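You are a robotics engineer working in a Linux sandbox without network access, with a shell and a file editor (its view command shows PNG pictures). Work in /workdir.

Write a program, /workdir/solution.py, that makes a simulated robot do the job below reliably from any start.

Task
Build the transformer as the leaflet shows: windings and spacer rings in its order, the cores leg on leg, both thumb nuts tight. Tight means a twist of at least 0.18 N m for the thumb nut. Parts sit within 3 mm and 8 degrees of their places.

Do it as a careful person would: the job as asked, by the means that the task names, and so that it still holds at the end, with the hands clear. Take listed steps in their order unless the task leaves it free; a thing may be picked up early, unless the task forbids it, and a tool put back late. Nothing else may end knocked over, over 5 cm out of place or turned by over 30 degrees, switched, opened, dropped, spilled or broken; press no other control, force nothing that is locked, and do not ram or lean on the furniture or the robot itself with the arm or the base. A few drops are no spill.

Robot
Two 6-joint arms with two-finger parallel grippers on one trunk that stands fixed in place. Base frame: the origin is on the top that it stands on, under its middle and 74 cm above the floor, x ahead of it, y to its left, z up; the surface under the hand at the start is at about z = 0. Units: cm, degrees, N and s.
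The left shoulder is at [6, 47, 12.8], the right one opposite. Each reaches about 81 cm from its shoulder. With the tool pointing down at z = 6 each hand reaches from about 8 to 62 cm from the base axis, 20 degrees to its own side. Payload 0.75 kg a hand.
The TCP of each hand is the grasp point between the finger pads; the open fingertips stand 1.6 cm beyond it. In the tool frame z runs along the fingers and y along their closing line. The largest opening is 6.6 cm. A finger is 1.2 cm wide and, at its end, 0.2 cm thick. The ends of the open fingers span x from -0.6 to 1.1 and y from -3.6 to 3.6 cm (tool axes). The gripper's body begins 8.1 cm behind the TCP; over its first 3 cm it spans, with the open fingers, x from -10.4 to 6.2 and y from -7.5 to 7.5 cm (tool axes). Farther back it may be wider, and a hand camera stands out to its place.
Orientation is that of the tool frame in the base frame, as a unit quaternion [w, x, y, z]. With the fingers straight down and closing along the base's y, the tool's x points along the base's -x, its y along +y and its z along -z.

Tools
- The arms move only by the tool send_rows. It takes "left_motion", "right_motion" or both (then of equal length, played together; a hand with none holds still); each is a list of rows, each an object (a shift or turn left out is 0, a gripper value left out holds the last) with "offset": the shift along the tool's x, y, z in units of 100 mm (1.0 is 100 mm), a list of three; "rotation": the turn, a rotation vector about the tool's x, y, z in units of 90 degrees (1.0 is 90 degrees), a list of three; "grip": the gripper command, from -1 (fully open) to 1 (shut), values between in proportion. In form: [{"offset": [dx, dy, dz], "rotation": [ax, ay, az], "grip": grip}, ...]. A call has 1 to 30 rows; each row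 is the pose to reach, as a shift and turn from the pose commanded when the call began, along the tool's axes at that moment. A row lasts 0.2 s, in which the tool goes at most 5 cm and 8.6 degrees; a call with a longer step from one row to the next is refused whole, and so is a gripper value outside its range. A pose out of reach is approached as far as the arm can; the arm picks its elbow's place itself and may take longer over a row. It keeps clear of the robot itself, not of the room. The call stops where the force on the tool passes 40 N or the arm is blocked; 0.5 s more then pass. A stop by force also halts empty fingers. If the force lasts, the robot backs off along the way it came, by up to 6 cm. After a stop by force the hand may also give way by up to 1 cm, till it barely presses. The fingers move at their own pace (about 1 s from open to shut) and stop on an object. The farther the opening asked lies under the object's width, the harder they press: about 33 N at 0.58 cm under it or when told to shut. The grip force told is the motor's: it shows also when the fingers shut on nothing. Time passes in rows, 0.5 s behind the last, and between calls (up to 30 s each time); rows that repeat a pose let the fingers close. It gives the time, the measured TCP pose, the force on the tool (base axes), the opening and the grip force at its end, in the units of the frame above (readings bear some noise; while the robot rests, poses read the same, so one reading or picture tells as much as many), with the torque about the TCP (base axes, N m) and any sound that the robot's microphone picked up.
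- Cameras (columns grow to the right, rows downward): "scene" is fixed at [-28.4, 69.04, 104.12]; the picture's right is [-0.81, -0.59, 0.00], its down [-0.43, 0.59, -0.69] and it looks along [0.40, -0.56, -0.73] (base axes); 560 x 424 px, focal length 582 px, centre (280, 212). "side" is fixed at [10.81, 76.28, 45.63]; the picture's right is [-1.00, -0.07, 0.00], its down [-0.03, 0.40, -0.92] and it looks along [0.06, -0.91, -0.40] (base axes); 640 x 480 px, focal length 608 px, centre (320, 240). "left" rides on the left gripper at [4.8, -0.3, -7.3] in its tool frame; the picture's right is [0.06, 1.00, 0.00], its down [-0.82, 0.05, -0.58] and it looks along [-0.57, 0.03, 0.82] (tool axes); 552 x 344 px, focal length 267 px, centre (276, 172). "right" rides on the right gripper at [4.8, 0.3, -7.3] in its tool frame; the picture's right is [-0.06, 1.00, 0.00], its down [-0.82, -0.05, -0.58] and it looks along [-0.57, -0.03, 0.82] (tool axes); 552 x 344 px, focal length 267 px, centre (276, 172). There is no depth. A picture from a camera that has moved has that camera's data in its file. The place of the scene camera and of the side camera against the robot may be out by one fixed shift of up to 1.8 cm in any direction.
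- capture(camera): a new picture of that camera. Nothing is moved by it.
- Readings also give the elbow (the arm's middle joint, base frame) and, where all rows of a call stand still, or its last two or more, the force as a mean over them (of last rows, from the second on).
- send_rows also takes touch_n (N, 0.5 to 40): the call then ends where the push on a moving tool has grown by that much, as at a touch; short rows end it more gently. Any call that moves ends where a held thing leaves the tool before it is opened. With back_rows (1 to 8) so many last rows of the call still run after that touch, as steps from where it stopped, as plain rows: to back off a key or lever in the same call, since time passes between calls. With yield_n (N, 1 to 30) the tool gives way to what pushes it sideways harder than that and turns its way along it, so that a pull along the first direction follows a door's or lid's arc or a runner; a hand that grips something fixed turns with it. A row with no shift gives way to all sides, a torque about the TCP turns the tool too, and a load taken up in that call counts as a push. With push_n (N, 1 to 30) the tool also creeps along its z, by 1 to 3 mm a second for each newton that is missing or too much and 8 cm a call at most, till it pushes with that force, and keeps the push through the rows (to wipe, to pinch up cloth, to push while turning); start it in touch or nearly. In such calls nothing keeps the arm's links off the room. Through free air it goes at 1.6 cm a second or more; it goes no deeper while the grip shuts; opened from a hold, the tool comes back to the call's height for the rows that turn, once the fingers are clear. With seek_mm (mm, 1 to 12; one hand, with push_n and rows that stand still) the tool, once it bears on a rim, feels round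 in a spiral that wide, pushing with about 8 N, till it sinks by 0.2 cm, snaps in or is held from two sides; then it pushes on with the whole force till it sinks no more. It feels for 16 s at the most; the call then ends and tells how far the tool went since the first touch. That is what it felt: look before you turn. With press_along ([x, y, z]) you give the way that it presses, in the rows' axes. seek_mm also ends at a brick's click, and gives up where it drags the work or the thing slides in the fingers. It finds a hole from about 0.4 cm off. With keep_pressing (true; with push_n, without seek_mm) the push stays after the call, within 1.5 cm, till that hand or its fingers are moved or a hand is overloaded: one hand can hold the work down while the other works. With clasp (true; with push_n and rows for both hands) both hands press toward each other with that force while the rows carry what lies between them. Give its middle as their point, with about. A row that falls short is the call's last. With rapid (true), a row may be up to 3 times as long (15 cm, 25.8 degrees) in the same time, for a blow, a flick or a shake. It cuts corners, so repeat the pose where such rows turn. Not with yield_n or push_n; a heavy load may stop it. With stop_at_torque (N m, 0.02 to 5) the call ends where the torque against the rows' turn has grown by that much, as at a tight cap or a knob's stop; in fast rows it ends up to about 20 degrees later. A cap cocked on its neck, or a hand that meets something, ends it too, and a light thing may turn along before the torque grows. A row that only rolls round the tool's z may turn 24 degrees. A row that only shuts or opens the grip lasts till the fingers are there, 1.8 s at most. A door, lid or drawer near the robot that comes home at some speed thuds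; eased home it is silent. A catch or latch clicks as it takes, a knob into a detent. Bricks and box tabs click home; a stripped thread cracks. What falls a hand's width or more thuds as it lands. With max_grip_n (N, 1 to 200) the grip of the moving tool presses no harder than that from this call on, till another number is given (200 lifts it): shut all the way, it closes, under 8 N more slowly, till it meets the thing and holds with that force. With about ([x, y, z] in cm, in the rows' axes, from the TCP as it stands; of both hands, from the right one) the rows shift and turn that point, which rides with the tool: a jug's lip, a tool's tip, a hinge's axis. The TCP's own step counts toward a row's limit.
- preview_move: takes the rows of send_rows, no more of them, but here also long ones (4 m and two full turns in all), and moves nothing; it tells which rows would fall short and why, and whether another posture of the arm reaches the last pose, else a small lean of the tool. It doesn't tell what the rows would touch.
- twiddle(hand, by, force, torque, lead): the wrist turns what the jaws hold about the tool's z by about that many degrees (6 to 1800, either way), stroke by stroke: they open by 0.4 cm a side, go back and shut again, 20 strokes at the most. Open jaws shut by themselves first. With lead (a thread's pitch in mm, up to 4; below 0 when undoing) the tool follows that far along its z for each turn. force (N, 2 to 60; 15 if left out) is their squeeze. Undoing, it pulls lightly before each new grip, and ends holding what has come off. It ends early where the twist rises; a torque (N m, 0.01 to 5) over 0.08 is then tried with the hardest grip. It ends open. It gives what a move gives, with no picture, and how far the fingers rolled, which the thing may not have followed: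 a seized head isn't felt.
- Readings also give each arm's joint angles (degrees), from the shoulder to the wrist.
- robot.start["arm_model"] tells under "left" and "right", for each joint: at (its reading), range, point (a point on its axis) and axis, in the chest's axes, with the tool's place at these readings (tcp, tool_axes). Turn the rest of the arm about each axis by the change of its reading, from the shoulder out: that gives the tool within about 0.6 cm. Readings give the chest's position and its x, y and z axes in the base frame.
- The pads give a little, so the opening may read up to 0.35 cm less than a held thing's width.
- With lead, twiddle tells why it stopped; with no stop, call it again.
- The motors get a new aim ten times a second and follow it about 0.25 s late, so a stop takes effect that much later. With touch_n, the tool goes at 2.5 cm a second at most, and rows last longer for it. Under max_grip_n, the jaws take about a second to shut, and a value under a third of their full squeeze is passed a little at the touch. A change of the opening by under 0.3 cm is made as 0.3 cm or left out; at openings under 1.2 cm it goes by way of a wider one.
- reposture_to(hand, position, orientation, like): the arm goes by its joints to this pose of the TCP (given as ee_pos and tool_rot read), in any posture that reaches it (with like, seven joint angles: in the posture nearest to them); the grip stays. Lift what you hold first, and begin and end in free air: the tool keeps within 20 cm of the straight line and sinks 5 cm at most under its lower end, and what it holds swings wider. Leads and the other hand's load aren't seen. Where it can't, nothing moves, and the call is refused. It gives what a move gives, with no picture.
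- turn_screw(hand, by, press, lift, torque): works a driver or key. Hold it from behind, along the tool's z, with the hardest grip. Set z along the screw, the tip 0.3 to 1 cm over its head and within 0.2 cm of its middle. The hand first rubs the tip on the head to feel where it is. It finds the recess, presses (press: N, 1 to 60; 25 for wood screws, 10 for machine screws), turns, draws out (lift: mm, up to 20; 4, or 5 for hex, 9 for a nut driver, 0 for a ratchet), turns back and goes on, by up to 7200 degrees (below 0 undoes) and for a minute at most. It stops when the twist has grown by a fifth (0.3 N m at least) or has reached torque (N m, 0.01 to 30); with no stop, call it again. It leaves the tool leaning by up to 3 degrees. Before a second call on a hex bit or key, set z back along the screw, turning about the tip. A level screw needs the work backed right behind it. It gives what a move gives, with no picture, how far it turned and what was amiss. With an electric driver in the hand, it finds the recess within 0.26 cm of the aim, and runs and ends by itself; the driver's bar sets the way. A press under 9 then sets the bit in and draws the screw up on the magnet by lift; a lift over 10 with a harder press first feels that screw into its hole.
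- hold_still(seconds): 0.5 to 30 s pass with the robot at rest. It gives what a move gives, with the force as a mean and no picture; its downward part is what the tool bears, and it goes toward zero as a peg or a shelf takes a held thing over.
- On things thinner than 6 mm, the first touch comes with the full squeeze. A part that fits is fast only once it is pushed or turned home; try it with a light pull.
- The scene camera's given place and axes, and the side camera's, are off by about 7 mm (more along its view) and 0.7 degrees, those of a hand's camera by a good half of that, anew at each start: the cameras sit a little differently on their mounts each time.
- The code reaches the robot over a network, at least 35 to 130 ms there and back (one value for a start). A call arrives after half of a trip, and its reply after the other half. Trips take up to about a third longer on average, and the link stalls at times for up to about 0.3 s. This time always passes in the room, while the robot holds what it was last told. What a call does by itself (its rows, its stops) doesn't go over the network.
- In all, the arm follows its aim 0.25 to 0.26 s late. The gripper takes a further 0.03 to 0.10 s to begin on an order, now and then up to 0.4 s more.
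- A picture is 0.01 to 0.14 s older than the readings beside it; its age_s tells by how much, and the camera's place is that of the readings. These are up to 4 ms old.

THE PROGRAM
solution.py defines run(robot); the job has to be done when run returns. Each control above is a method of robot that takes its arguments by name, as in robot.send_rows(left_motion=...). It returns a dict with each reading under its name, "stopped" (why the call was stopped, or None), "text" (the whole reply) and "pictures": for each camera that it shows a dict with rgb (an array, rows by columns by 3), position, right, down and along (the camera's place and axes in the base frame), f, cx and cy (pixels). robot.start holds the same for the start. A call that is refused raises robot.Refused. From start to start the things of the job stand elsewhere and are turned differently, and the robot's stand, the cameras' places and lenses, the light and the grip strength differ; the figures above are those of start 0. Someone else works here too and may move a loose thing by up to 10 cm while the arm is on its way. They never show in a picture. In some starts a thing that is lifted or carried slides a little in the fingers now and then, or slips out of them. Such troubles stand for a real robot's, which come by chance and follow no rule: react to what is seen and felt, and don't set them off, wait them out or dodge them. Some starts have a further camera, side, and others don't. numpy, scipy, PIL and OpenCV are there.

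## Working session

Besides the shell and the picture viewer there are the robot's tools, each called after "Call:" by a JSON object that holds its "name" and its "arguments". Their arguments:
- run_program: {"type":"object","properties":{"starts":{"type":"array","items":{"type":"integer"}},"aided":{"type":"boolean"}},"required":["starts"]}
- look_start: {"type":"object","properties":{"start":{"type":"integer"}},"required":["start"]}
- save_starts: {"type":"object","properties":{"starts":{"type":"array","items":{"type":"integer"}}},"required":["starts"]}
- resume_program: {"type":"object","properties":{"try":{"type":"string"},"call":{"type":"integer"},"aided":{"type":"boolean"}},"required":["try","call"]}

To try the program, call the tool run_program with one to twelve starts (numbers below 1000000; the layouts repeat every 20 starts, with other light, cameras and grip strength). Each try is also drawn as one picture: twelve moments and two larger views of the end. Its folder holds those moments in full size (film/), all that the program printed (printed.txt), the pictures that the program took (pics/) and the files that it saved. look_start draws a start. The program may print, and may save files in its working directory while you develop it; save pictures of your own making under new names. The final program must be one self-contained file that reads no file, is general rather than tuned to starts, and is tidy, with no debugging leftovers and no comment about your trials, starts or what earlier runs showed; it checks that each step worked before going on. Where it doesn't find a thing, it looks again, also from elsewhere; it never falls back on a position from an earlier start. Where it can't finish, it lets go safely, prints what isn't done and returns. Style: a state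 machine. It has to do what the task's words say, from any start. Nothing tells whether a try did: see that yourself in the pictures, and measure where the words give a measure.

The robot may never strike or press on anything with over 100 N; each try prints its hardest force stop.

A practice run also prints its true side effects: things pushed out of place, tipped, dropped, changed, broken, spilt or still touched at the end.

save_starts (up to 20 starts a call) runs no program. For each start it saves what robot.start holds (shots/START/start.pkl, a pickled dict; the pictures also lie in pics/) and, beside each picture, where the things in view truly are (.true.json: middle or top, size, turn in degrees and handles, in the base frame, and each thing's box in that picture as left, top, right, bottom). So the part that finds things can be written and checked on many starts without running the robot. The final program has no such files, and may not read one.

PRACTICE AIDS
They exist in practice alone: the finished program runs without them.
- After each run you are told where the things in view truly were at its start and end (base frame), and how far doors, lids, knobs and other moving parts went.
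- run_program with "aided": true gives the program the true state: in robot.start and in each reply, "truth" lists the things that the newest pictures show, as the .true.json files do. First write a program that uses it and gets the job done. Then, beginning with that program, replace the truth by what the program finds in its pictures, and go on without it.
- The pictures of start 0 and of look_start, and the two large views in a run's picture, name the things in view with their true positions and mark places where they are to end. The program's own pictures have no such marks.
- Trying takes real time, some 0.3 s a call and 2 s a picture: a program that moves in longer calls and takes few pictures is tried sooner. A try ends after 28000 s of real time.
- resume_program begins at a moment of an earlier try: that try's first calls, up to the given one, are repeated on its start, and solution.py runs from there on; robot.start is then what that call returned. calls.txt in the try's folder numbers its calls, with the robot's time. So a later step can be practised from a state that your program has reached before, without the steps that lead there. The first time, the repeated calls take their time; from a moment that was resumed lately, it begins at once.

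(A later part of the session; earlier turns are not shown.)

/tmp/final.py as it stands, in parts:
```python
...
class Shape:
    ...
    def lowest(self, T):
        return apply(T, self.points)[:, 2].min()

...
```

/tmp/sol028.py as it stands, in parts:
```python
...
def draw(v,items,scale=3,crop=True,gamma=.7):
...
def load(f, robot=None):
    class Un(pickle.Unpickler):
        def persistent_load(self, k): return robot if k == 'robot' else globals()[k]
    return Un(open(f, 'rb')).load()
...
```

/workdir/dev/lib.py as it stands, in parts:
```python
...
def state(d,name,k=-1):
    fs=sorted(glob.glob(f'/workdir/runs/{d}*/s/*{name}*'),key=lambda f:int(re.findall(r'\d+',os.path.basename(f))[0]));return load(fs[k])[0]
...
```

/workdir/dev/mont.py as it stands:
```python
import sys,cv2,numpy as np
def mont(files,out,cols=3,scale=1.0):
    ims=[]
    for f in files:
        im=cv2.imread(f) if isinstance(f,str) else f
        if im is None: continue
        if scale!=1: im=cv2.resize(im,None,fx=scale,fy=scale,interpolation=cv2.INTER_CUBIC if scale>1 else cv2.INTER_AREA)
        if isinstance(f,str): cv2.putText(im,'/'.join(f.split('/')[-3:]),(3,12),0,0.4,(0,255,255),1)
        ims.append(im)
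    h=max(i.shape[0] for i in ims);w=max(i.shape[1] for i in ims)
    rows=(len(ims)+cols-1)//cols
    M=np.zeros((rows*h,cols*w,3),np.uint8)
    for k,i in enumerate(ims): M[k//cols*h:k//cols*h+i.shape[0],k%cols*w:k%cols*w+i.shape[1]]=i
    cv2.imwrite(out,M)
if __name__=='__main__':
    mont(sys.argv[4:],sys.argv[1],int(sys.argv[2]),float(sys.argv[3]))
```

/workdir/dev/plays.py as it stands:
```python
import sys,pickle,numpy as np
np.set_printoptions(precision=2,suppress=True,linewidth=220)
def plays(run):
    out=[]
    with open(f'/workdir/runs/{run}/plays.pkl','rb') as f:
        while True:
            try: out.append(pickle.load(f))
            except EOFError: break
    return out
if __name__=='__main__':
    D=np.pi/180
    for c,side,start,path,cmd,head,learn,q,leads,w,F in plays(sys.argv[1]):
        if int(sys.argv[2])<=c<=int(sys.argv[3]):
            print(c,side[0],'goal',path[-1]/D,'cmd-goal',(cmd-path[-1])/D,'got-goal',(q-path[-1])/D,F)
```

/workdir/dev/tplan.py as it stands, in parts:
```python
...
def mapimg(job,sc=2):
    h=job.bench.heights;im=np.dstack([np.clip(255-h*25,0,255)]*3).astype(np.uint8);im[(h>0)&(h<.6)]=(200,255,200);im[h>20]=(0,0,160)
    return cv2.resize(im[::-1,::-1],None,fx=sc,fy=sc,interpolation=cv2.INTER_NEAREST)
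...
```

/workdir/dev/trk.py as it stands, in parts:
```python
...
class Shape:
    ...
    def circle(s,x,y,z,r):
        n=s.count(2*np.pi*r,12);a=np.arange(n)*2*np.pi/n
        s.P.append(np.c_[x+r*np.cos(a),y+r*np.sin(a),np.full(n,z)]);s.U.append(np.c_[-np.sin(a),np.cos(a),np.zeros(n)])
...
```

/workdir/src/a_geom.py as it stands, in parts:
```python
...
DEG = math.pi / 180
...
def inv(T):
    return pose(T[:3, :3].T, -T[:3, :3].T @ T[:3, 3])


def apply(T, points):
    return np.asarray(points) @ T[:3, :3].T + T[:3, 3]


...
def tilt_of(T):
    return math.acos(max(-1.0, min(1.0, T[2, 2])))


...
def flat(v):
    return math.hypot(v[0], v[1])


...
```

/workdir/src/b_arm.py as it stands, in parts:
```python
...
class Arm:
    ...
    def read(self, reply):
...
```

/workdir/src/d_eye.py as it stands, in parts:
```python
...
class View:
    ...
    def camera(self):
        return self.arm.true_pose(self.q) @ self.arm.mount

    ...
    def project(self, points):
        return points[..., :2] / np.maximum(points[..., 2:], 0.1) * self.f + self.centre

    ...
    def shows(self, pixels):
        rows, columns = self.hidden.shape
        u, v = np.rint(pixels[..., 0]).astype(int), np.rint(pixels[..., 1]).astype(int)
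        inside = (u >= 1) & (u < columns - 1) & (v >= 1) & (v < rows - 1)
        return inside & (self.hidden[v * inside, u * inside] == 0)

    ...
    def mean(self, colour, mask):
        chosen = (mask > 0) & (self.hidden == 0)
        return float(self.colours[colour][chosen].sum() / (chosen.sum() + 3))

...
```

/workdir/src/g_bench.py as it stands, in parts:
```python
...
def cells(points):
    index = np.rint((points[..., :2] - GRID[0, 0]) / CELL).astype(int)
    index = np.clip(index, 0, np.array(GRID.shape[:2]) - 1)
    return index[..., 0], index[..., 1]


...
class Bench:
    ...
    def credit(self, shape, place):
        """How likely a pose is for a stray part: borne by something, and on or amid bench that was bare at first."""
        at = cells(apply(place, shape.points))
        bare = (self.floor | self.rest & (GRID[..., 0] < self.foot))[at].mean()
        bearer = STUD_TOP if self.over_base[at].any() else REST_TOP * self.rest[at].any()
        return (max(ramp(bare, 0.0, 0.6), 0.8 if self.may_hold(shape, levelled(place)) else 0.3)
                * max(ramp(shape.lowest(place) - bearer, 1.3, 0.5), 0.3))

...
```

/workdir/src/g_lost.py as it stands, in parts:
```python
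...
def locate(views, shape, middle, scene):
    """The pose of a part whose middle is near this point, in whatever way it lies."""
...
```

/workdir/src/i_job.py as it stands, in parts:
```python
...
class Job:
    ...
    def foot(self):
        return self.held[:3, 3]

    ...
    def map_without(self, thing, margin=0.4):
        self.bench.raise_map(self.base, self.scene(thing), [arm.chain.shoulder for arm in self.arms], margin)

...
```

Call:
{"name": "run_program", "arguments": {"starts": [97,99,82,86,87,100,104,105,108,111,113,116]}}

```text
start 97: the program ran to its end; ended at 1030 s after 589 calls; force stops 0; side effects: none; picture: runs/033_start97/film.png
truly, at the start (base frame, cm): transformer base middle [31.0, 2.4, 4.4], turned 47.0 degrees; ferrite core middle [37.8, 25.5, 1.6], turned -72.0 degrees; ferrite core middle [26.4, 16.0, 1.6], turned -123.0 degrees; coil former middle [36.2, 15.9, 2.2], turned 115.0 degrees; copper winding middle [46.8, 20.8, 0.7], turned -156.0 degrees; spacer ring middle [29.5, -12.9, 1.6], turned -96.0 degrees; taped winding middle [14.1, 28.1, 0.6], turned -52.0 degrees; spacer ring middle [28.7, -20.1, 1.6], turned -96.0 degrees; red winding middle [36.6, -13.7, 1.8], turned -96.0 degrees; clamp bar middle [35.0, -33.9, 0.5], turned 160.0 degrees; thumb nut middle [44.7, -5.5, 0.7], turned -59.0 degrees; thumb nut middle [16.3, -17.8, 0.7], turned -96.0 degrees; ribbed parts rest middle [32.7, -16.9, 0.7], turned -96.0 degrees; transformer leaflet middle [62.4, -2.7, 13.3], turned -88.0 degrees; orange fuse middle [35.9, 39.0, 2.6], turned -90.0 degrees; short terminal block middle [31.5, 39.0, 2.4], turned -90.0 degrees
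truly, at the end (base frame, cm): transformer base middle [31.0, 2.8, 4.4], turned 46.0 degrees; ferrite core middle [31.0, 2.8, 2.4], turned -134.0 degrees; ferrite core middle [31.1, 2.8, 5.5], turned -134.0 degrees; coil former middle [31.1, 2.8, 3.9], turned 31.0 degrees; copper winding middle [31.1, 2.8, 2.6], turned 137.0 degrees; spacer ring middle [31.0, 2.8, 4.9], turned -50.0 degrees; taped winding middle [31.0, 2.8, 4.2], turned -114.0 degrees; spacer ring middle [31.1, 2.8, 3.4], turned -46.0 degrees; red winding middle [31.0, 2.8, 5.5], turned -49.0 degrees; clamp bar middle [31.0, 2.9, 7.5], turned -134.0 degrees; thumb nut middle [34.5, 6.4, 8.6], turned -137.0 degrees; thumb nut middle [27.5, -0.8, 8.6], turned -116.0 degrees; orange fuse middle [35.9, 39.0, 2.6], turned -90.0 degrees; yellow fuse middle [39.9, 39.0, 2.6], turned -90.0 degrees; orange fuse middle [35.9, 45.4, 2.6], turned -90.0 degrees; short terminal block middle [31.5, 39.0, 2.4], turned -90.0 degrees
The transformer is built.

start 99: the program ran to its end; ended at 1027 s after 592 calls; force stops 0; side effects: none; picture: runs/033_start99/film.png
truly, at the start (base frame, cm): transformer base middle [23.0, 0.3, 4.4], turned 26.0 degrees; ferrite core middle [46.0, -3.8, 1.6], turned -84.0 degrees; ferrite core middle [39.1, 20.0, 1.6], turned -101.0 degrees; coil former middle [15.6, 15.9, 2.2], turned -176.0 degrees; copper winding middle [37.9, 12.2, 0.7], turned 134.0 degrees; spacer ring middle [43.8, -17.7, 1.6], turned -85.0 degrees; taped winding middle [10.0, 4.3, 0.6], turned -102.0 degrees; spacer ring middle [44.4, -24.9, 1.6], turned -85.0 degrees; red winding middle [51.0, -17.1, 1.8], turned -85.0 degrees; clamp bar middle [16.0, -14.0, 0.5],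 turned 20.0 degrees; thumb nut middle [29.3, -11.1, 0.7], turned -18.0 degrees; thumb nut middle [34.1, -26.5, 0.7], turned -60.0 degrees; ribbed parts rest middle [47.7, -21.0, 0.7], turned -85.0 degrees; orange fuse middle [35.9, 39.0, 2.6], turned -90.0 degrees; short terminal block middle [31.5, 39.0, 2.4], turned -90.0 degrees; yellow fuse middle [39.9, 39.0, 2.6], turned -90.0 degrees
truly, at the end (base frame, cm): transformer base middle [23.1, 0.1, 4.4], turned 26.0 degrees; ferrite core middle [23.1, 0.1, 2.4], turned -154.0 degrees; ferrite core middle [23.1, 0.0, 5.5], turned -155.0 degrees; coil former middle [23.0, 0.0, 3.9], turned 103.0 degrees; copper winding middle [23.0, 0.0, 2.6], turned 43.0 degrees; spacer ring middle [23.0, 0.0, 4.9], turned -78.0 degrees; taped winding middle [23.1, 0.0, 4.2], turned -137.0 degrees; spacer ring middle [23.0, 0.0, 3.4], turned -64.0 degrees; red winding middle [23.0, 0.1, 5.5], turned 114.0 degrees; clamp bar middle [23.1, 0.1, 7.5], turned 26.0 degrees; thumb nut middle [27.6, 2.3, 8.6], turned -29.0 degrees; thumb nut middle [18.6, -2.0, 8.6], turned -33.0 degrees; orange fuse middle [35.9, 39.0, 2.6], turned -90.0 degrees; orange fuse middle [35.9, 45.4, 2.6], turned -90.0 degrees; yellow fuse middle [39.9, 39.0, 2.6], turned -90.0 degrees; short terminal block middle [31.5, 39.0, 2.4], turned -90.0 degrees
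The transformer is built.

start 82: the program ran to its end; ended at 1092 s after 609 calls; force stops 0; side effects: none; picture: runs/033_start82/film.png
truly, at the start (base frame, cm): transformer base middle [23.3, -2.5, 4.4], turned -84.0 degrees; ferrite core middle [37.3, 6.6, 1.6], turned 121.0 degrees; ferrite core middle [14.8, 12.7, 1.6], turned -81.0 degrees; coil former middle [30.0, 29.6, 2.2], turned 74.0 degrees; copper winding middle [1.9, 9.9, 0.7], turned 45.0 degrees; spacer ring middle [23.1, -21.4, 1.6], turned -62.0 degrees; taped winding middle [25.5, 16.4, 0.6], turned 176.0 degrees; spacer ring middle [26.5, -27.7, 1.6], turned -62.0 degrees; red winding middle [29.4, -18.0, 1.8], turned -62.0 degrees; clamp bar middle [12.6, -2.1, 0.5], turned -70.0 degrees; thumb nut middle [14.1, -37.4, 0.7], turned 90.0 degrees; thumb nut middle [34.4, -4.6, 0.7], turned 0.0 degrees; driver card middle [34.3, 45.4, 3.2], turned -90.0 degrees; orange fuse middle [29.9, 45.4, 2.6], turned -90.0 degrees; kitting block middle [27.8, 42.2, 1.4], turned -90.0 degrees; ribbed parts rest middle [27.9, -22.9, 0.7], turned -62.0 degrees
truly, at the end (base frame, cm): transformer base middle [23.4, -2.6, 4.4], turned -85.0 degrees; ferrite core middle [23.5, -2.6, 2.4], turned 95.0 degrees; ferrite core middle [23.5, -2.6, 5.5], turned -85.0 degrees; coil former middle [23.5, -2.6, 3.9], turned 22.0 degrees; copper winding middle [23.6, -2.6, 2.6], turned -89.0 degrees; spacer ring middle [23.6, -2.6, 4.9], turned 4.0 degrees; taped winding middle [23.6, -2.6, 4.2], turned 154.0 degrees; spacer ring middle [23.6, -2.7, 3.4], turned 20.0 degrees; red winding middle [23.6, -2.6, 5.5], turned 10.0 degrees; clamp bar middle [23.5, -2.6, 7.5], turned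 -85.0 degrees; thumb nut middle [23.0, 2.4, 8.6], turned 158.0 degrees; thumb nut middle [23.9, -7.6, 8.6], turned -35.0 degrees; orange fuse middle [29.9, 45.4, 2.6], turned -90.0 degrees; driver card middle [34.3, 45.4, 3.2], turned -90.0 degrees; kitting block middle [27.8, 42.2, 1.4], turned -90.0 degrees; ribbed parts rest middle [27.9, -22.8, 0.7], turned -62.0 degrees
The transformer is built.

start 86: the program ran to its end; ended at 1124 s after 653 calls; force stops 0; side effects: none; picture: runs/033_start86/film.png
truly, at the start (base frame, cm): transformer base middle [28.0, 5.9, 4.4], turned -160.0 degrees; ferrite core middle [44.8, 33.9, 1.6], turned 162.0 degrees; ferrite core middle [23.8, 18.4, 1.6], turned -61.0 degrees; coil former middle [16.4, 26.5, 2.2], turned -147.0 degrees; copper winding middle [34.0, 26.5, 0.7], turned -102.0 degrees; spacer ring middle [28.5, -12.8, 1.6], turned -98.0 degrees; taped winding middle [35.3, 19.1, 0.6], turned -21.0 degrees; spacer ring middle [27.6, -20.0, 1.6], turned -98.0 degrees; red winding middle [35.7, -13.8, 1.8], turned -98.0 degrees; clamp bar middle [8.5, 12.6, 0.5], turned -67.0 degrees; thumb nut middle [49.6, -20.2, 0.7], turned 53.0 degrees; thumb nut middle [12.8, -4.2, 0.7], turned 150.0 degrees; orange fuse middle [29.9, 50.4, 2.6], turned -90.0 degrees; driver card middle [34.3, 50.4, 3.2], turned -90.0 degrees; yellow fuse middle [29.9, 44.0, 2.6], turned -90.0 degrees; control card middle [34.3, 44.0, 3.2], turned -90.0 degrees
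truly, at the end (base frame, cm): transformer base middle [28.0, 6.2, 4.4], turned -161.0 degrees; ferrite core middle [28.0, 6.2, 2.4], turned -161.0 degrees; ferrite core middle [28.1, 6.3, 5.5], turned 19.0 degrees; coil former middle [28.1, 6.2, 3.9], turned -65.0 degrees; copper winding middle [28.0, 6.2, 2.6], turned -48.0 degrees; spacer ring middle [28.1, 6.2, 4.9], turned -72.0 degrees; taped winding middle [28.2, 6.2, 4.2], turned 58.0 degrees; spacer ring middle [28.1, 6.2, 3.4], turned 101.0 degrees; red winding middle [28.1, 6.2, 5.5], turned -69.0 degrees; clamp bar middle [28.0, 6.3, 7.5], turned 19.0 degrees; thumb nut middle [32.7, 7.8, 8.6], turned 94.0 degrees; thumb nut middle [23.3, 4.6, 8.6], turned 146.0 degrees; yellow fuse middle [29.9, 44.0, 2.6], turned -90.0 degrees; control card middle [34.3, 44.0, 3.2], turned -90.0 degrees; orange fuse middle [25.9, 44.0, 2.6], turned -90.0 degrees; orange fuse middle [29.9, 50.4, 2.6], turned -90.0 degrees
The transformer is built.

start 87: the program ran to its end; ended at 1052 s after 607 calls; force stops 0; side effects: none; picture: runs/033_start87/film.png
truly, at the start (base frame, cm): transformer base middle [23.4, -1.1, 4.4], turned 63.0 degrees; ferrite core middle [34.2, 13.0, 1.6], turned -154.0 degrees; ferrite core middle [18.5, 15.8, 1.6], turned -128.0 degrees; coil former middle [43.1, 11.8, 2.2], turned -10.0 degrees; copper winding middle [47.7, 1.1, 0.7], turned 130.0 degrees; spacer ring middle [36.2, -13.9, 1.6], turned -93.0 degrees; taped winding middle [35.2, 6.5, 0.6], turned 79.0 degrees; spacer ring middle [35.9, -21.1, 1.6], turned -93.0 degrees; red winding middle [43.4, -14.2, 1.8], turned -93.0 degrees; clamp bar middle [24.8, -21.5, 0.5], turned -71.0 degrees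; thumb nut middle [39.9, -5.5, 0.7], turned 154.0 degrees; thumb nut middle [51.8, -20.8, 0.7], turned -47.0 degrees; ribbed parts rest middle [39.7, -17.6, 0.7], turned -93.0 degrees; orange fuse middle [35.9, 39.0, 2.6], turned -90.0 degrees; short terminal block middle [31.5, 39.0, 2.4], turned -90.0 degrees; yellow fuse middle [39.9, 39.0, 2.6], turned -90.0 degrees
truly, at the end (base frame, cm): transformer base middle [23.4, -1.1, 4.4], turned 62.0 degrees; ferrite core middle [23.4, -1.1, 2.4], turned 62.0 degrees; ferrite core middle [23.5, -1.2, 5.5], turned -118.0 degrees; coil former middle [23.5, -1.1, 3.9], turned -73.0 degrees; copper winding middle [23.5, -1.1, 2.6], turned -150.0 degrees; spacer ring middle [23.5, -1.1, 4.9], turned -28.0 degrees; taped winding middle [23.5, -1.1, 4.2], turned 83.0 degrees; spacer ring middle [23.5, -1.1, 3.4], turned -26.0 degrees; red winding middle [23.5, -1.1, 5.5], turned -28.0 degrees; clamp bar middle [23.5, -1.0, 7.5], turned -118.0 degrees; thumb nut middle [21.1, -5.5, 8.6], turned 153.0 degrees; thumb nut middle [25.7, 3.3, 8.6], turned -73.0 degrees; yellow fuse middle [39.9, 39.0, 2.6], turned -90.0 degrees; control card middle [44.3, 39.0, 3.2], turned -90.0 degrees; kitting block middle [37.8, 42.2, 1.4], turned -90.0 degrees; ribbed parts rest middle [39.7, -17.6, 0.7], turned -93.0 degrees
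The transformer is built.

start 100: the program ran to its end; ended at 1216 s after 680 calls; force stops 0; side effects: none; picture: runs/033_start100/film.png
truly, at the start (base frame, cm): 
truly, at the end (base frame, cm): transformer base middle [30.0, 2.5, 4.4], turned -76.0 degrees; ferrite core middle [30.0, 2.4, 2.4], turned 104.0 degrees; ferrite core middle [30.1, 2.4, 5.5], turned -75.0 degrees; coil former middle [30.0, 2.4, 3.9], turned -92.0 degrees; copper winding middle [30.1, 2.4, 2.6], turned 27.0 degrees; spacer ring middle [30.0, 2.4, 4.9], turned -147.0 degrees; taped winding middle [30.0, 2.4, 4.2], turned 67.0 degrees; spacer ring middle [30.0, 2.4, 3.4], turned 13.0 degrees; red winding middle [30.0, 2.4, 5.5], turned -166.0 degrees; clamp bar middle [30.0, 2.4, 7.5], turned 104.0 degrees; thumb nut middle [28.7, 7.3, 8.6], turned -146.0 degrees; thumb nut middle [31.2, -2.4, 8.6], turned -94.0 degrees; yellow fuse middle [34.9, 44.0, 2.6], turned -90.0 degrees; orange fuse middle [30.9, 44.0, 2.6], turned -90.0 degrees; control card middle [39.3, 44.0, 3.2], turned -90.0 degrees; short terminal block middle [26.5, 44.0, 2.4], turned -90.0 degrees
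The transformer is built.

start 104: the program ran to its end; ended at 1382 s after 748 calls; force stops 0; side effects: none; picture: runs/033_start104/film.png
truly, at the start (base frame, cm): 
truly, at the end (base frame, cm): transformer base middle [15.4, 3.6, 4.4], turned 21.0 degrees; ferrite core middle [15.4, 3.6, 2.4], turned 21.0 degrees; ferrite core middle [15.3, 3.5, 5.5], turned -159.0 degrees; coil former middle [15.4, 3.5, 3.9], turned -86.0 degrees; copper winding middle [15.4, 3.6, 2.6], turned 91.0 degrees; spacer ring middle [15.3, 3.5, 4.9], turned -70.0 degrees; taped winding middle [15.4, 3.5, 4.2], turned 94.0 degrees; spacer ring middle [15.4, 3.5, 3.4], turned -67.0 degrees; red winding middle [15.3, 3.5, 5.5], turned 108.0 degrees; clamp bar middle [15.4, 3.6, 7.5], turned -159.0 degrees; thumb nut middle [10.7, 1.8, 8.6], turned -123.0 degrees; thumb nut middle [20.0, 5.4, 8.6], turned 10.0 degrees; yellow fuse middle [29.9, 44.0, 2.6], turned -90.0 degrees; control card middle [34.3, 44.0, 3.2], turned -90.0 degrees; orange fuse middle [25.9, 44.0, 2.6], turned -90.0 degrees; orange fuse middle [29.8, 50.4, 2.6], turned -90.0 degrees
The transformer is built.

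start 105: the program ran to its end; ended at 1110 s after 632 calls; force stops 0; side effects: none; picture: runs/033_start105/film.png
truly, at the start (base frame, cm): 
truly, at the end (base frame, cm): transformer base middle [35.2, -10.2, 4.4], turned -119.0 degrees; ferrite core middle [35.2, -10.2, 2.4], turned -119.0 degrees; ferrite core middle [35.2, -10.2, 5.5], turned -120.0 degrees; coil former middle [35.3, -10.2, 3.9], turned 2.0 degrees; copper winding middle [35.2, -10.2, 2.6], turned 14.0 degrees; spacer ring middle [35.3, -10.2, 4.9], turned -29.0 degrees; taped winding middle [35.3, -10.2, 4.2], turned -162.0 degrees; spacer ring middle [35.3, -10.3, 3.4], turned -28.0 degrees; red winding middle [35.3, -10.2, 5.5], turned -27.0 degrees; clamp bar middle [35.2, -10.2, 7.5], turned -119.0 degrees; thumb nut middle [32.8, -14.5, 8.6], turned -63.0 degrees; thumb nut middle [37.7, -5.8, 8.6], turned 83.0 degrees; orange fuse middle [34.9, 35.4, 2.6], turned -90.0 degrees; orange fuse middle [30.9, 35.4, 2.6], turned -90.0 degrees; driver card middle [39.3, 35.4, 3.2], turned -90.0 degrees; long terminal block middle [26.5, 35.4, 2.4], turned -90.0 degrees
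The transformer is built.

start 108: the program ran to its end; ended at 1035 s after 581 calls; force stops 0; side effects: none; picture: runs/033_start108/film.png
truly, at the start (base frame, cm): transformer base middle [32.7, -7.1, 4.4], turned 48.0 degrees; ferrite core middle [8.5, 17.4, 1.6], turned -172.0 degrees; ferrite core middle [24.7, 16.2, 1.6], turned -80.0 degrees; coil former middle [13.0, 10.1, 2.2], turned -127.0 degrees; copper winding middle [26.0, 5.3, 0.7], turned -69.0 degrees; spacer ring middle [26.7, -29.5, 1.6], turned -77.0 degrees; taped winding middle [55.9, 7.4, 0.6], turned 13.0 degrees; spacer ring middle [28.3, -36.5, 1.6], turned -77.0 degrees; red winding middle [33.7, -27.8, 1.8], turned -77.0 degrees; clamp bar middle [11.3, -7.6, 0.5], turned -53.0 degrees; thumb nut middle [29.8, -20.0, 0.7], turned 46.0 degrees; thumb nut middle [15.9, -19.3, 0.7], turned 179.0 degrees; orange fuse middle [30.9, 29.0, 2.6], turned -90.0 degrees; yellow fuse middle [34.9, 29.0, 2.6], turned -90.0 degrees; short terminal block middle [26.5, 29.0, 2.4], turned -90.0 degrees; control card middle [39.3, 29.0, 3.2], turned -90.0 degrees
truly, at the end (base frame, cm): transformer base middle [32.6, -7.1, 4.4], turned 46.0 degrees; ferrite core middle [32.6, -7.1, 2.4], turned 46.0 degrees; ferrite core middle [32.6, -7.1, 5.5], turned 45.0 degrees; coil former middle [32.6, -7.1, 3.9], turned -166.0 degrees; copper winding middle [32.6, -7.1, 2.6], turned -61.0 degrees; spacer ring middle [32.6, -7.1, 4.9], turned -47.0 degrees; taped winding middle [32.5, -7.1, 4.2], turned -73.0 degrees; spacer ring middle [32.6, -7.1, 3.4], turned -42.0 degrees; red winding middle [32.6, -7.0, 5.5], turned -44.0 degrees; clamp bar middle [32.6, -7.0, 7.5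], turned 46.0 degrees; thumb nut middle [36.1, -3.5, 8.6], turned 58.0 degrees; thumb nut middle [29.1, -10.7, 8.6], turned 157.0 degrees; orange fuse middle [34.9, 35.4, 2.6], turned -90.0 degrees; orange fuse middle [30.9, 35.4, 2.6], turned -90.0 degrees; driver card middle [39.3, 35.4, 3.2], turned -90.0 degrees; yellow fuse middle [34.9, 29.0, 2.6], turned -90.0 degrees
The transformer is built.

start 111: the program ran to its end; ended at 1088 s after 604 calls; force stops 0; side effects: none; picture: runs/033_start111/film.png
truly, at the start (base frame, cm): 
truly, at the end (base frame, cm): transformer base middle [6.8, 23.2, 4.4], turned -89.0 degrees; ferrite core middle [6.8, 23.3, 2.4], turned -89.0 degrees; ferrite core middle [6.8, 23.3, 5.5], turned 90.0 degrees; coil former middle [6.8, 23.3, 3.9], turned -179.0 degrees; copper winding middle [6.8, 23.4, 2.6], turned -29.0 degrees; spacer ring middle [6.8, 23.4, 3.4], turned -170.0 degrees; taped winding middle [6.9, 23.3, 4.2], turned 25.0 degrees; spacer ring middle [6.8, 23.3, 4.9], turned 14.0 degrees; red winding middle [6.8, 23.3, 5.5], turned -107.0 degrees; clamp bar middle [6.8, 23.2, 7.5], turned -89.0 degrees; thumb nut middle [6.8, 18.2, 8.6], turned -2.0 degrees; thumb nut middle [6.7, 28.2, 8.6], turned 102.0 degrees; control card middle [39.3, 44.0, 3.2], turned -90.0 degrees; kitting block middle [32.8, 47.2, 1.4], turned -90.0 degrees; ribbed parts rest middle [30.7, -14.5, 0.7], turned -120.0 degrees; transformer leaflet middle [56.3, 15.3, 13.3], turned -95.0 degrees
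The transformer is built.

start 113: the program ran to its end; ended at 1208 s after 670 calls; force stops 0; side effects: none; picture: runs/033_start113/film.png
truly, at the start (base frame, cm): 
truly, at the end (base frame, cm): transformer base middle [36.9, -3.8, 4.4], turned -10.0 degrees; ferrite core middle [36.9, -3.9, 2.4], turned 170.0 degrees; ferrite core middle [36.9, -3.9, 5.5], turned -10.0 degrees; coil former middle [36.9, -3.9, 3.9], turned -24.0 degrees; copper winding middle [36.9, -3.9, 2.6], turned -2.0 degrees; spacer ring middle [36.9, -3.9, 4.9], turned -99.0 degrees; taped winding middle [36.9, -3.9, 4.2], turned -138.0 degrees; spacer ring middle [36.9, -3.9, 3.4], turned -96.0 degrees; red winding middle [36.9, -3.9, 5.5], turned 83.0 degrees; clamp bar middle [36.9, -3.9, 7.5], turned 170.0 degrees; thumb nut middle [41.9, -4.7, 8.6], turned 118.0 degrees; thumb nut middle [32.0, -3.0, 8.6], turned -136.0 degrees; orange fuse middle [35.9, 34.0, 2.6], turned -90.0 degrees; yellow fuse middle [39.9, 34.0, 2.6], turned -90.0 degrees; short terminal block middle [31.5, 34.0, 2.4], turned -90.0 degrees; kitting block middle [37.8, 37.2, 1.4], turned -90.0 degrees
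The transformer is built.

start 116: the program ran to its end; ended at 975 s after 546 calls; force stops 0; side effects: none; picture: runs/033_start116/film.png
truly, at the start (base frame, cm): 
truly, at the end (base frame, cm): transformer base middle [32.1, -6.7, 4.4], turned 5.0 degrees; ferrite core middle [32.1, -6.7, 2.4], turned 5.0 degrees; ferrite core middle [32.1, -6.8, 5.5], turned -174.0 degrees; coil former middle [32.1, -6.7, 3.9], turned 112.0 degrees; copper winding middle [32.1, -6.8, 2.6], turned -131.0 degrees; spacer ring middle [32.1, -6.8, 4.9], turned -84.0 degrees; taped winding middle [32.1, -6.8, 4.2], turned 102.0 degrees; spacer ring middle [32.1, -6.7, 3.4], turned -83.0 degrees; red winding middle [32.1, -6.8, 5.5], turned 99.0 degrees; clamp bar middle [32.2, -6.7, 7.5], turned -175.0 degrees; thumb nut middle [37.1, -6.2, 8.6], turned -153.0 degrees; thumb nut middle [27.2, -7.1, 8.6], turned 83.0 degrees; orange fuse middle [34.9, 40.4, 2.6], turned -90.0 degrees; orange fuse middle [30.9, 40.4, 2.6], turned -90.0 degrees; yellow fuse middle [34.9, 34.0, 2.6], turned -90.0 degrees; driver card middle [39.3, 40.4, 3.2], turned -90.0 degrees
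The transformer is built.
```

```bash
cd /workdir && cat > dev/sumup <<'EOF'
#!/bin/bash
for r in runs/$1_*; do b=$(basename $r); echo "=== $b $(grep -o 'base \[[^]]*\]' $r/log.txt | head -1) tight $(grep '^ tight' $r/log.txt | awk '{printf "%s ",$2}')"; 
awk '/^PLAN/{p=$2" "$3} /draw_back/{printf "db(%s) ",p} /TROUBLE/{printf "[%s] ",$0} /passed its limit|out of reach|leant/{printf "!! "} /inspect$/{printf "insp(%s) ",p} END{print ""}' $r/log.txt; done
EOF
chmod +x dev/sumup; dev/sumup 033; python3 dev/aims.py 033 | tail -8;  rm -f runs/*/s/[0-9][0-9].pkl
```

```text
=== 033_start100 base [30.2  2.3] tight 0.28 0.30 
insp(spacer ring) insp(thumb nut) [TROUBLE the thumb nut is not where it was] [TROUBLE the thumb nut is not to be found] insp(thumb nut) 
=== 033_start104 base [15.64  3.88] tight 0.24 0.31 
[TROUBLE the left arm was stopped on its way] insp(lower core) insp(lower core) insp(lower core) insp(spacer ring) db(upper core) db(upper core) 
=== 033_start105 base [ 35.53 -10.31] tight 0.29 0.28 
insp(copper winding) 
=== 033_start108 base [32.62 -6.64] tight 0.28 0.29 
db(lower core) insp(copper winding) 
=== 033_start111 base [ 6.77 23.11] tight 0.28 0.28 
[TROUBLE the left arm was stopped on its way] insp(upper core) 
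=== 033_start113 base [39.75 -1.26] tight 0.29 0.29 
[TROUBLE the right arm was stopped on its way] insp(lower core) insp(upper core) [TROUBLE the upper core is not where it was] insp(upper core) [TROUBLE the right arm was stopped on its way] insp(thumb nut) 
=== 033_start116 base [32.15 -6.18] tight 0.29 0.25 

=== 033_start82 base [23.47 -2.56] tight 0.27 0.29 
insp(copper winding) insp(thumb nut) [TROUBLE the thumb nut is not where it was] insp(thumb nut) 
=== 033_start86 base [27.98  5.6 ] tight 0.30 0.29 
db(clamp bar) db(clamp bar) [TROUBLE the right arm was stopped on its way] insp(thumb nut) 
=== 033_start87 base [23.04 -1.09] tight 0.29 0.23 
[TROUBLE the fingers missed the taped winding] insp(taped winding) 
=== 033_start97 base [30.28  2.6 ] tight 0.28 0.27 

=== 033_start99 base [22.77  0.33] tight 0.29 0.29 
insp(spacer ring) db(spacer ring) 
0 22 0 fail 0 calls 0.0
22 27 1 fail 0 calls 2.0
27 35 4 fail 1 calls 9.5
35 50 13 fail 0 calls 7.9
50 70 40 fail 1 calls 6.0
70 90 62 fail 4 calls 6.3
90 200 18 fail 0 calls 5.7
{'upper core': (14, 2), 'lower core': (13, 1), 'spacer ring': (25, 1), 'taped winding': (12, 0), 'thumb nut': (24, 0), 'clamp bar': (14, 2), 'copper winding': (12, 0), 'coil former': (12, 0), 'red winding': (12, 0)}
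```

```bash
cd /workdir && dev/lg 033_start100 | sed -n '/PLAN thumb/,$p' | grep -E 'PLAN|close|heap|lies|TROUBLE|search|inspect|level' | head -60; ls runs/033_start100/n/*.all; dev/lg 033_start100 "thumb nut', " | cut -c1-10; grep -o "('thumb nut', [^)]*)" runs/033_start100/log.txt
```

```text
PLAN thumb nut right cost 0.0 pitch 0 tilt 0 True 4.7 [ 21.86 -27.25   0.65] [31.58 -2.52  7.98] 0
 close 0.94 0.94 [0.   0.07 0.05 0.05 0.04 4.02]
PLAN thumb nut right cost 2.1 pitch 0 tilt 0 False 4.7 [ 19.36 -14.56   0.65] [21.  0.  0.] 0
 close 0.93 0.93 [-0.02  0.01  0.04  0.04  0.07  3.68]
PLAN thumb nut left cost 0.1 pitch 0 tilt 0 True 4.7 [20.98 -0.04  0.65] [28.86  6.78  7.98] 0
 close 0.00 0.37 [ 0.22  0.8  -0.08 -0.01  0.01 -0.57]
[452] inspect
TROUBLE the thumb nut is not where it was
[461] search
 heap [36.8 -2.6  0.9] 0.00
 heap [29.8  2.   0.9] 0.00
 level? 0.27 0.44 18
 heap [51.6 -1.4  0.9] 0.44
[467] search_all
 heap [17.04 -5.18  0.65] 0.00
 heap [35.6 45.6  0.9] 0.12
 heap [ 51.4 -12.8   0.9] 0.19
 heap [33.2 -9.8  0.9] 0.00
 heap [50.4 -0.2  0.9] 0.16
 heap [ 50.  -20.4   0.9] 0.18
TROUBLE the thumb nut is not to be found
[500] search
 heap [36.6 -2.6  0.9] 0.00
 heap [29.8  2.2  0.9] 0.00
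 level? 0.21 0.41 18
 heap [51.6 -1.4  0.9] 0.41
[506] search_all
 level? 0.54 0.53 9
 heap [17.16 -4.7   2.01] 0.54
 heap [34.35 -5.47  2.32] 0.00
 heap [67.2 15.4  0.9] 0.09
 heap [35.8 46.   0.9] 0.00
 heap [ 51.2 -11.4   0.9] 0.00
 heap [29.   2.   2.5] 0.00
 heap [ 50.8 -19.6   0.9] 0.22
 heap [51.  -2.   0.9] 0.29
[538] inspect
 level? 0.69 0.65 3
 lies 0.69 [17.   -5.17  0.65] tilt 0 low 0.04 False
PLAN thumb nut left cost 0.0 pitch 0 tilt 0 True 4.7 [17.   -5.17  0.65] [28.88  6.83  7.98] 0
 close 0.94 0.94 [ 0.03  0.01  0.    0.13  0.08 -0.15]
runs/033_start100/n/047_inspect.all
runs/033_start100/n/113_inspect.all
runs/033_start100/n/114_search.all
runs/033_start100/n/115_search.all
runs/033_start100/n/116_search.all
runs/033_start100/n/117_search.all
runs/033_start100/n/118_inspect.all
[('lower c
('thumb nut', [21.9, -27.3, 0.0])
('thumb nut', [19.4, -14.6, 0.0])
```

```bash
cd /workdir && export OMP_NUM_THREADS=1 && cat >> dev/lib.py <<'EOF'
def noted_all(f):
    V,shape,place,scene,_=load(glob.glob('/workdir/runs/'+f+'*')[0])
    for v in V: v.image=cv2.GaussianBlur(v.rgb.astype(np.float32),(0,0),.6)
    return V,shape,place,scene
def mark(V,p,sc=1):
    ims=[]
    for v in V:
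        im=cv2.resize(v.rgb[:,:,::-1],None,fx=sc,fy=sc).copy();u=v.project(apply(inv(v.camera),np.array(p,float)))*sc
        cv2.circle(im,(int(u[0]),int(u[1])),int(25*sc),(0,255,0),1);ims.append(im)
    return ims
EOF
cat > /tmp/t5.py <<'EOF'
exec(open('/workdir/dev/lib.py').read())
p=np.array([17,-5.17,.65]);ims=[]
for n in (113,114,115,117):
    V,shape,place,scene=noted_all('033_start100/n/%d'%n)
    ball = p + shape.length * np.vstack([np.eye(3), -np.eye(3)])
    sh=[(round(v.shows(v.project(apply(inv(v.camera), ball))).mean(),2),round(flat(v.camera[:3, 3] - p))) for v in V]
    print(n,sh)
    f=locate(V,shape,p,scene);print(f.score)
    if n in(114,115): ims+=mark([v for v,s in zip(V,sh) if s[0]>.3 or n==114][3*(n==115):],p,.8)
mont(ims[:9],'/tmp/a.png',3)
EOF
python3 /tmp/t5.py
```

```text
113 [(np.float64(0.0), 3), (np.float64(0.0), 8), (np.float64(0.83), 10)]
 level? 0.64 0.69 5
0.6430732935894495
114 [(np.float64(0.17), 3), (np.float64(1.0), 8), (np.float64(0.0), 3)]
0
115 [(np.float64(0.17), 3), (np.float64(1.0), 8), (np.float64(0.0), 3), (np.float64(0.0), 30), (np.float64(0.0), 29), (np.float64(0.0), 28), (np.float64(0.0), 28), (np.float64(1.0), 27), (np.float64(1.0), 27), (np.float64(0.33), 27), (np.float64(0.0), 17), (np.float64(0.0), 15), (np.float64(0.0), 14), (np.float64(0.0), 13), (np.float64(1.0), 12), (np.float64(1.0), 11), (np.float64(0.5), 11)]
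0
117 [(np.float64(0.17), 3), (np.float64(1.0), 8), (np.float64(0.0), 3), (np.float64(0.0), 18), (np.float64(0.0), 17), (np.float64(0.0), 16), (np.float64(0.0), 15), (np.float64(1.0), 14), (np.float64(1.0), 13), (np.float64(0.0), 13), (np.float64(0.0), 28), (np.float64(0.0), 27), (np.float64(0.0), 26), (np.float64(0.0), 26), (np.float64(1.0), 25), (np.float64(1.0), 25), (np.float64(0.17), 25)]
0.50436153871416
```

View /tmp/a.png

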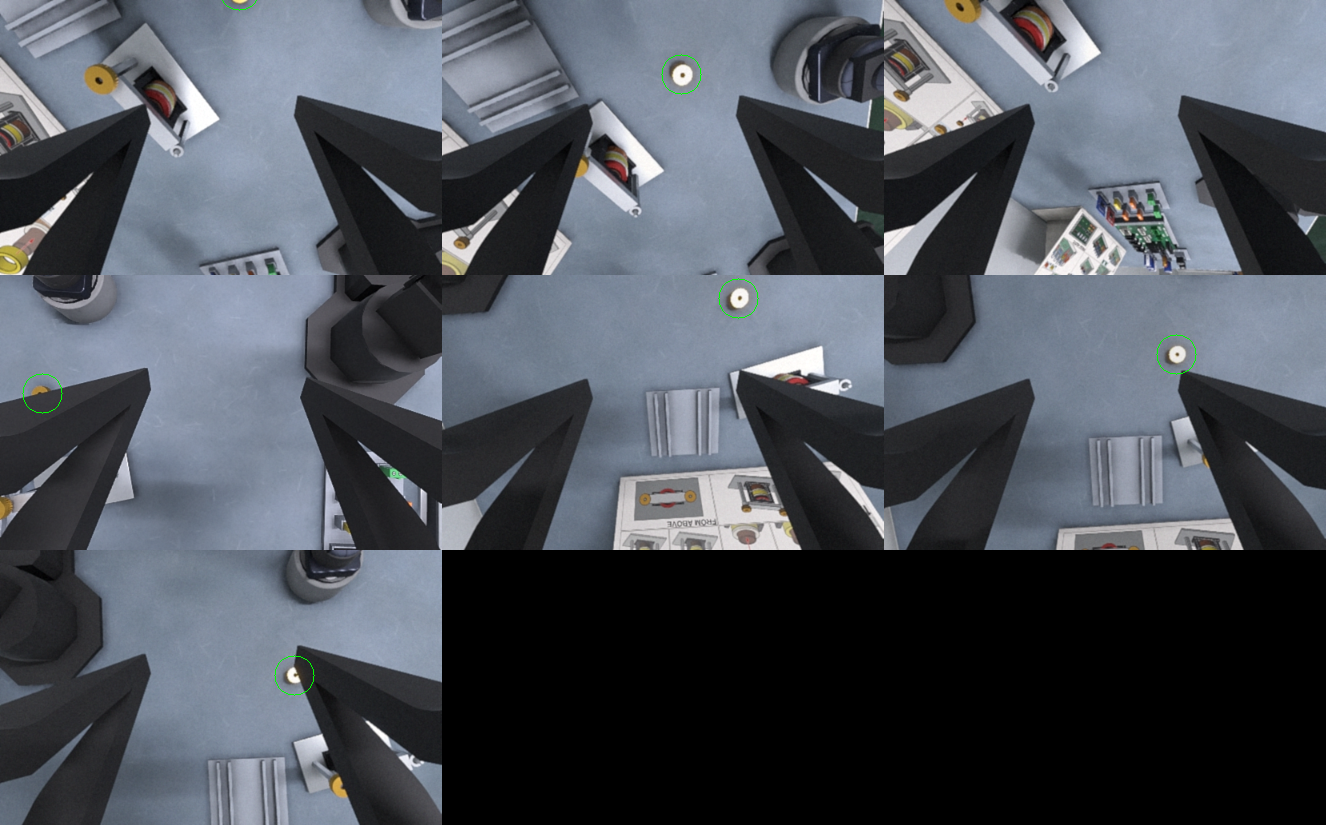

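```bash
cd /workdir && export OMP_NUM_THREADS=1 && cat > /tmp/t5.py <<'EOF'
exec(open('/workdir/dev/lib.py').read())
p=np.array([17,-5.17,1.3]);ims=[]
V,shape,place,scene=noted_all('033_start100/n/115')
for k in (1,14,15):
    v=V[k];u=np.rint(v.project(apply(inv(v.camera),p))).astype(int)
    print(v.rgb[u[1]+4,u[0]-12:u[0]+13:2].tolist())
    ims.append(cv2.resize(v.rgb[u[1]-20:u[1]+20,u[0]-20:u[0]+20,::-1],None,fx=8,fy=8,interpolation=cv2.INTER_NEAREST))
print(V[14].rgb[105,460],V[1].rgb[210,255],V[0].rgb[60,180],V[14].rgb[250,400])
mont(ims,'/tmp/a.png',3)
EOF
python3 /tmp/t5.py; dev/lg 033_start82 | sed -n '/PLAN thumb/,$p' | grep -E 'PLAN|close|heap|lies|TROUBLE|search|inspect|level' | head -30; cat runs/03[023]*/log.txt | awk '/^PLAN/{p=$2} /^ close/{print $2,$3,p}' | sort -n | awk '$1<0.45' | tr '\n' ';'
```

```text
[[158, 152, 145], [250, 246, 238], [252, 248, 243], [247, 247, 242], [250, 246, 246], [248, 243, 240], [248, 243, 236], [253, 248, 242], [250, 248, 246], [252, 248, 244], [253, 249, 247], [255, 251, 245], [165, 160, 156]]
[[154, 142, 120], [251, 247, 238], [248, 245, 244], [248, 246, 243], [250, 248, 242], [246, 241, 229], [235, 229, 212], [250, 246, 236], [247, 244, 241], [245, 242, 242], [249, 247, 242], [215, 211, 199], [139, 139, 142]]
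[[83, 69, 51], [217, 208, 196], [239, 235, 233], [241, 236, 234], [240, 234, 229], [232, 225, 207], [228, 221, 211], [235, 231, 229], [231, 229, 227], [239, 236, 232], [224, 221, 217], [140, 140, 140], [134, 136, 145]]
[254 253 251] [252 251 248] [129 136 142] [228 223 224]
PLAN thumb nut right cost 4.1 pitch 30 tilt 0 False 4.7 [ 14.1  -37.5    0.65] [14.9  -2.9   0.15] 12
 close 0.00 0.29 [-0.31 -0.7  -0.1   0.02 -0.    2.91]
[310] inspect
TROUBLE the thumb nut is not where it was
[318] search
 level? 0.97 0.97 3
 heap [ 19.1  -40.25   0.63] 0.97
[322] inspect
 lies 0.91 [ 19.11 -40.22   0.65] tilt 1 low 0.09 False
PLAN thumb nut right cost 0.0 pitch 0 tilt 0 True 4.7 [34.53 -4.66  0.65] [23.95 -7.58  7.98] 0
 close 0.87 0.87 [-0.02 -0.06  0.05  0.05  0.   -0.02]
PLAN thumb nut right cost 3.1 pitch 20 tilt 0 False 4.7 [ 19.11 -40.22   0.65] [14.95  0.05  0.08] 6
 close 1.00 1.00 [ 0.01 -0.01 -0.05 -0.02 -0.03  4.13]
PLAN thumb nut left cost 0.0 pitch 0 tilt 0 True 4.7 [14.99 -0.06  0.65] [23.12  2.24  7.98] 0
 close 0.87 0.87 [-0.01  0.09  0.04  0.03  0.03  0.  ]
0.00 0.24 upper;0.00 0.29 thumb;0.00 0.37 thumb;0.00 0.45 thumb;0.19 0.90 upper;0.24 0.86 upper;0.34 0.87 lower;0.41 0.91 upper;0.42 0.95 upper;
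```

View /tmp/a.png

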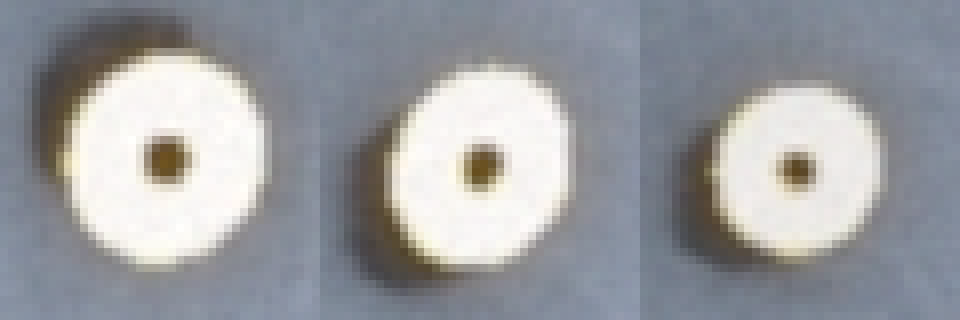

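```bash
cd /workdir && export OMP_NUM_THREADS=1 && cat > /tmp/t5.py <<'EOF'
__name__='x'
exec(open('/workdir/dev/tplan.py').read())
V,shape,place,scene=noted_all('033_start100/n/114')
job=state('033_start100','search',0);job.map_without(job.thing)
f=locate(V,shape,np.array([51.6,-1.4,.9]),scene)
print(f.score,f.place[:3,3],tilt_of(f.place)/DEG,shape.lowest(f.place),job.bench.credit(shape,f.place),job.bench.foot[cells(f.place[:3,3])[1]])
ims=[draw(v,[(shape,inv(v.camera)@f.place)],1.2,False) for v in V]
m=mapimg(job,1);i,j=cells(f.place[:3,3]);cv2.circle(m,(int(m.shape[1]-1-j),int(m.shape[0]-1-i)),6,(255,0,0),1)
mont(ims+[m],'/tmp/a.png',2)
EOF
python3 /tmp/t5.py
```

```text
 level? 0.27 0.44 18
0.436558399141089 [50.81 -0.72  1.8 ] 17.84265253443685 1.5832206622972245 0.09 45.499999999999794
```

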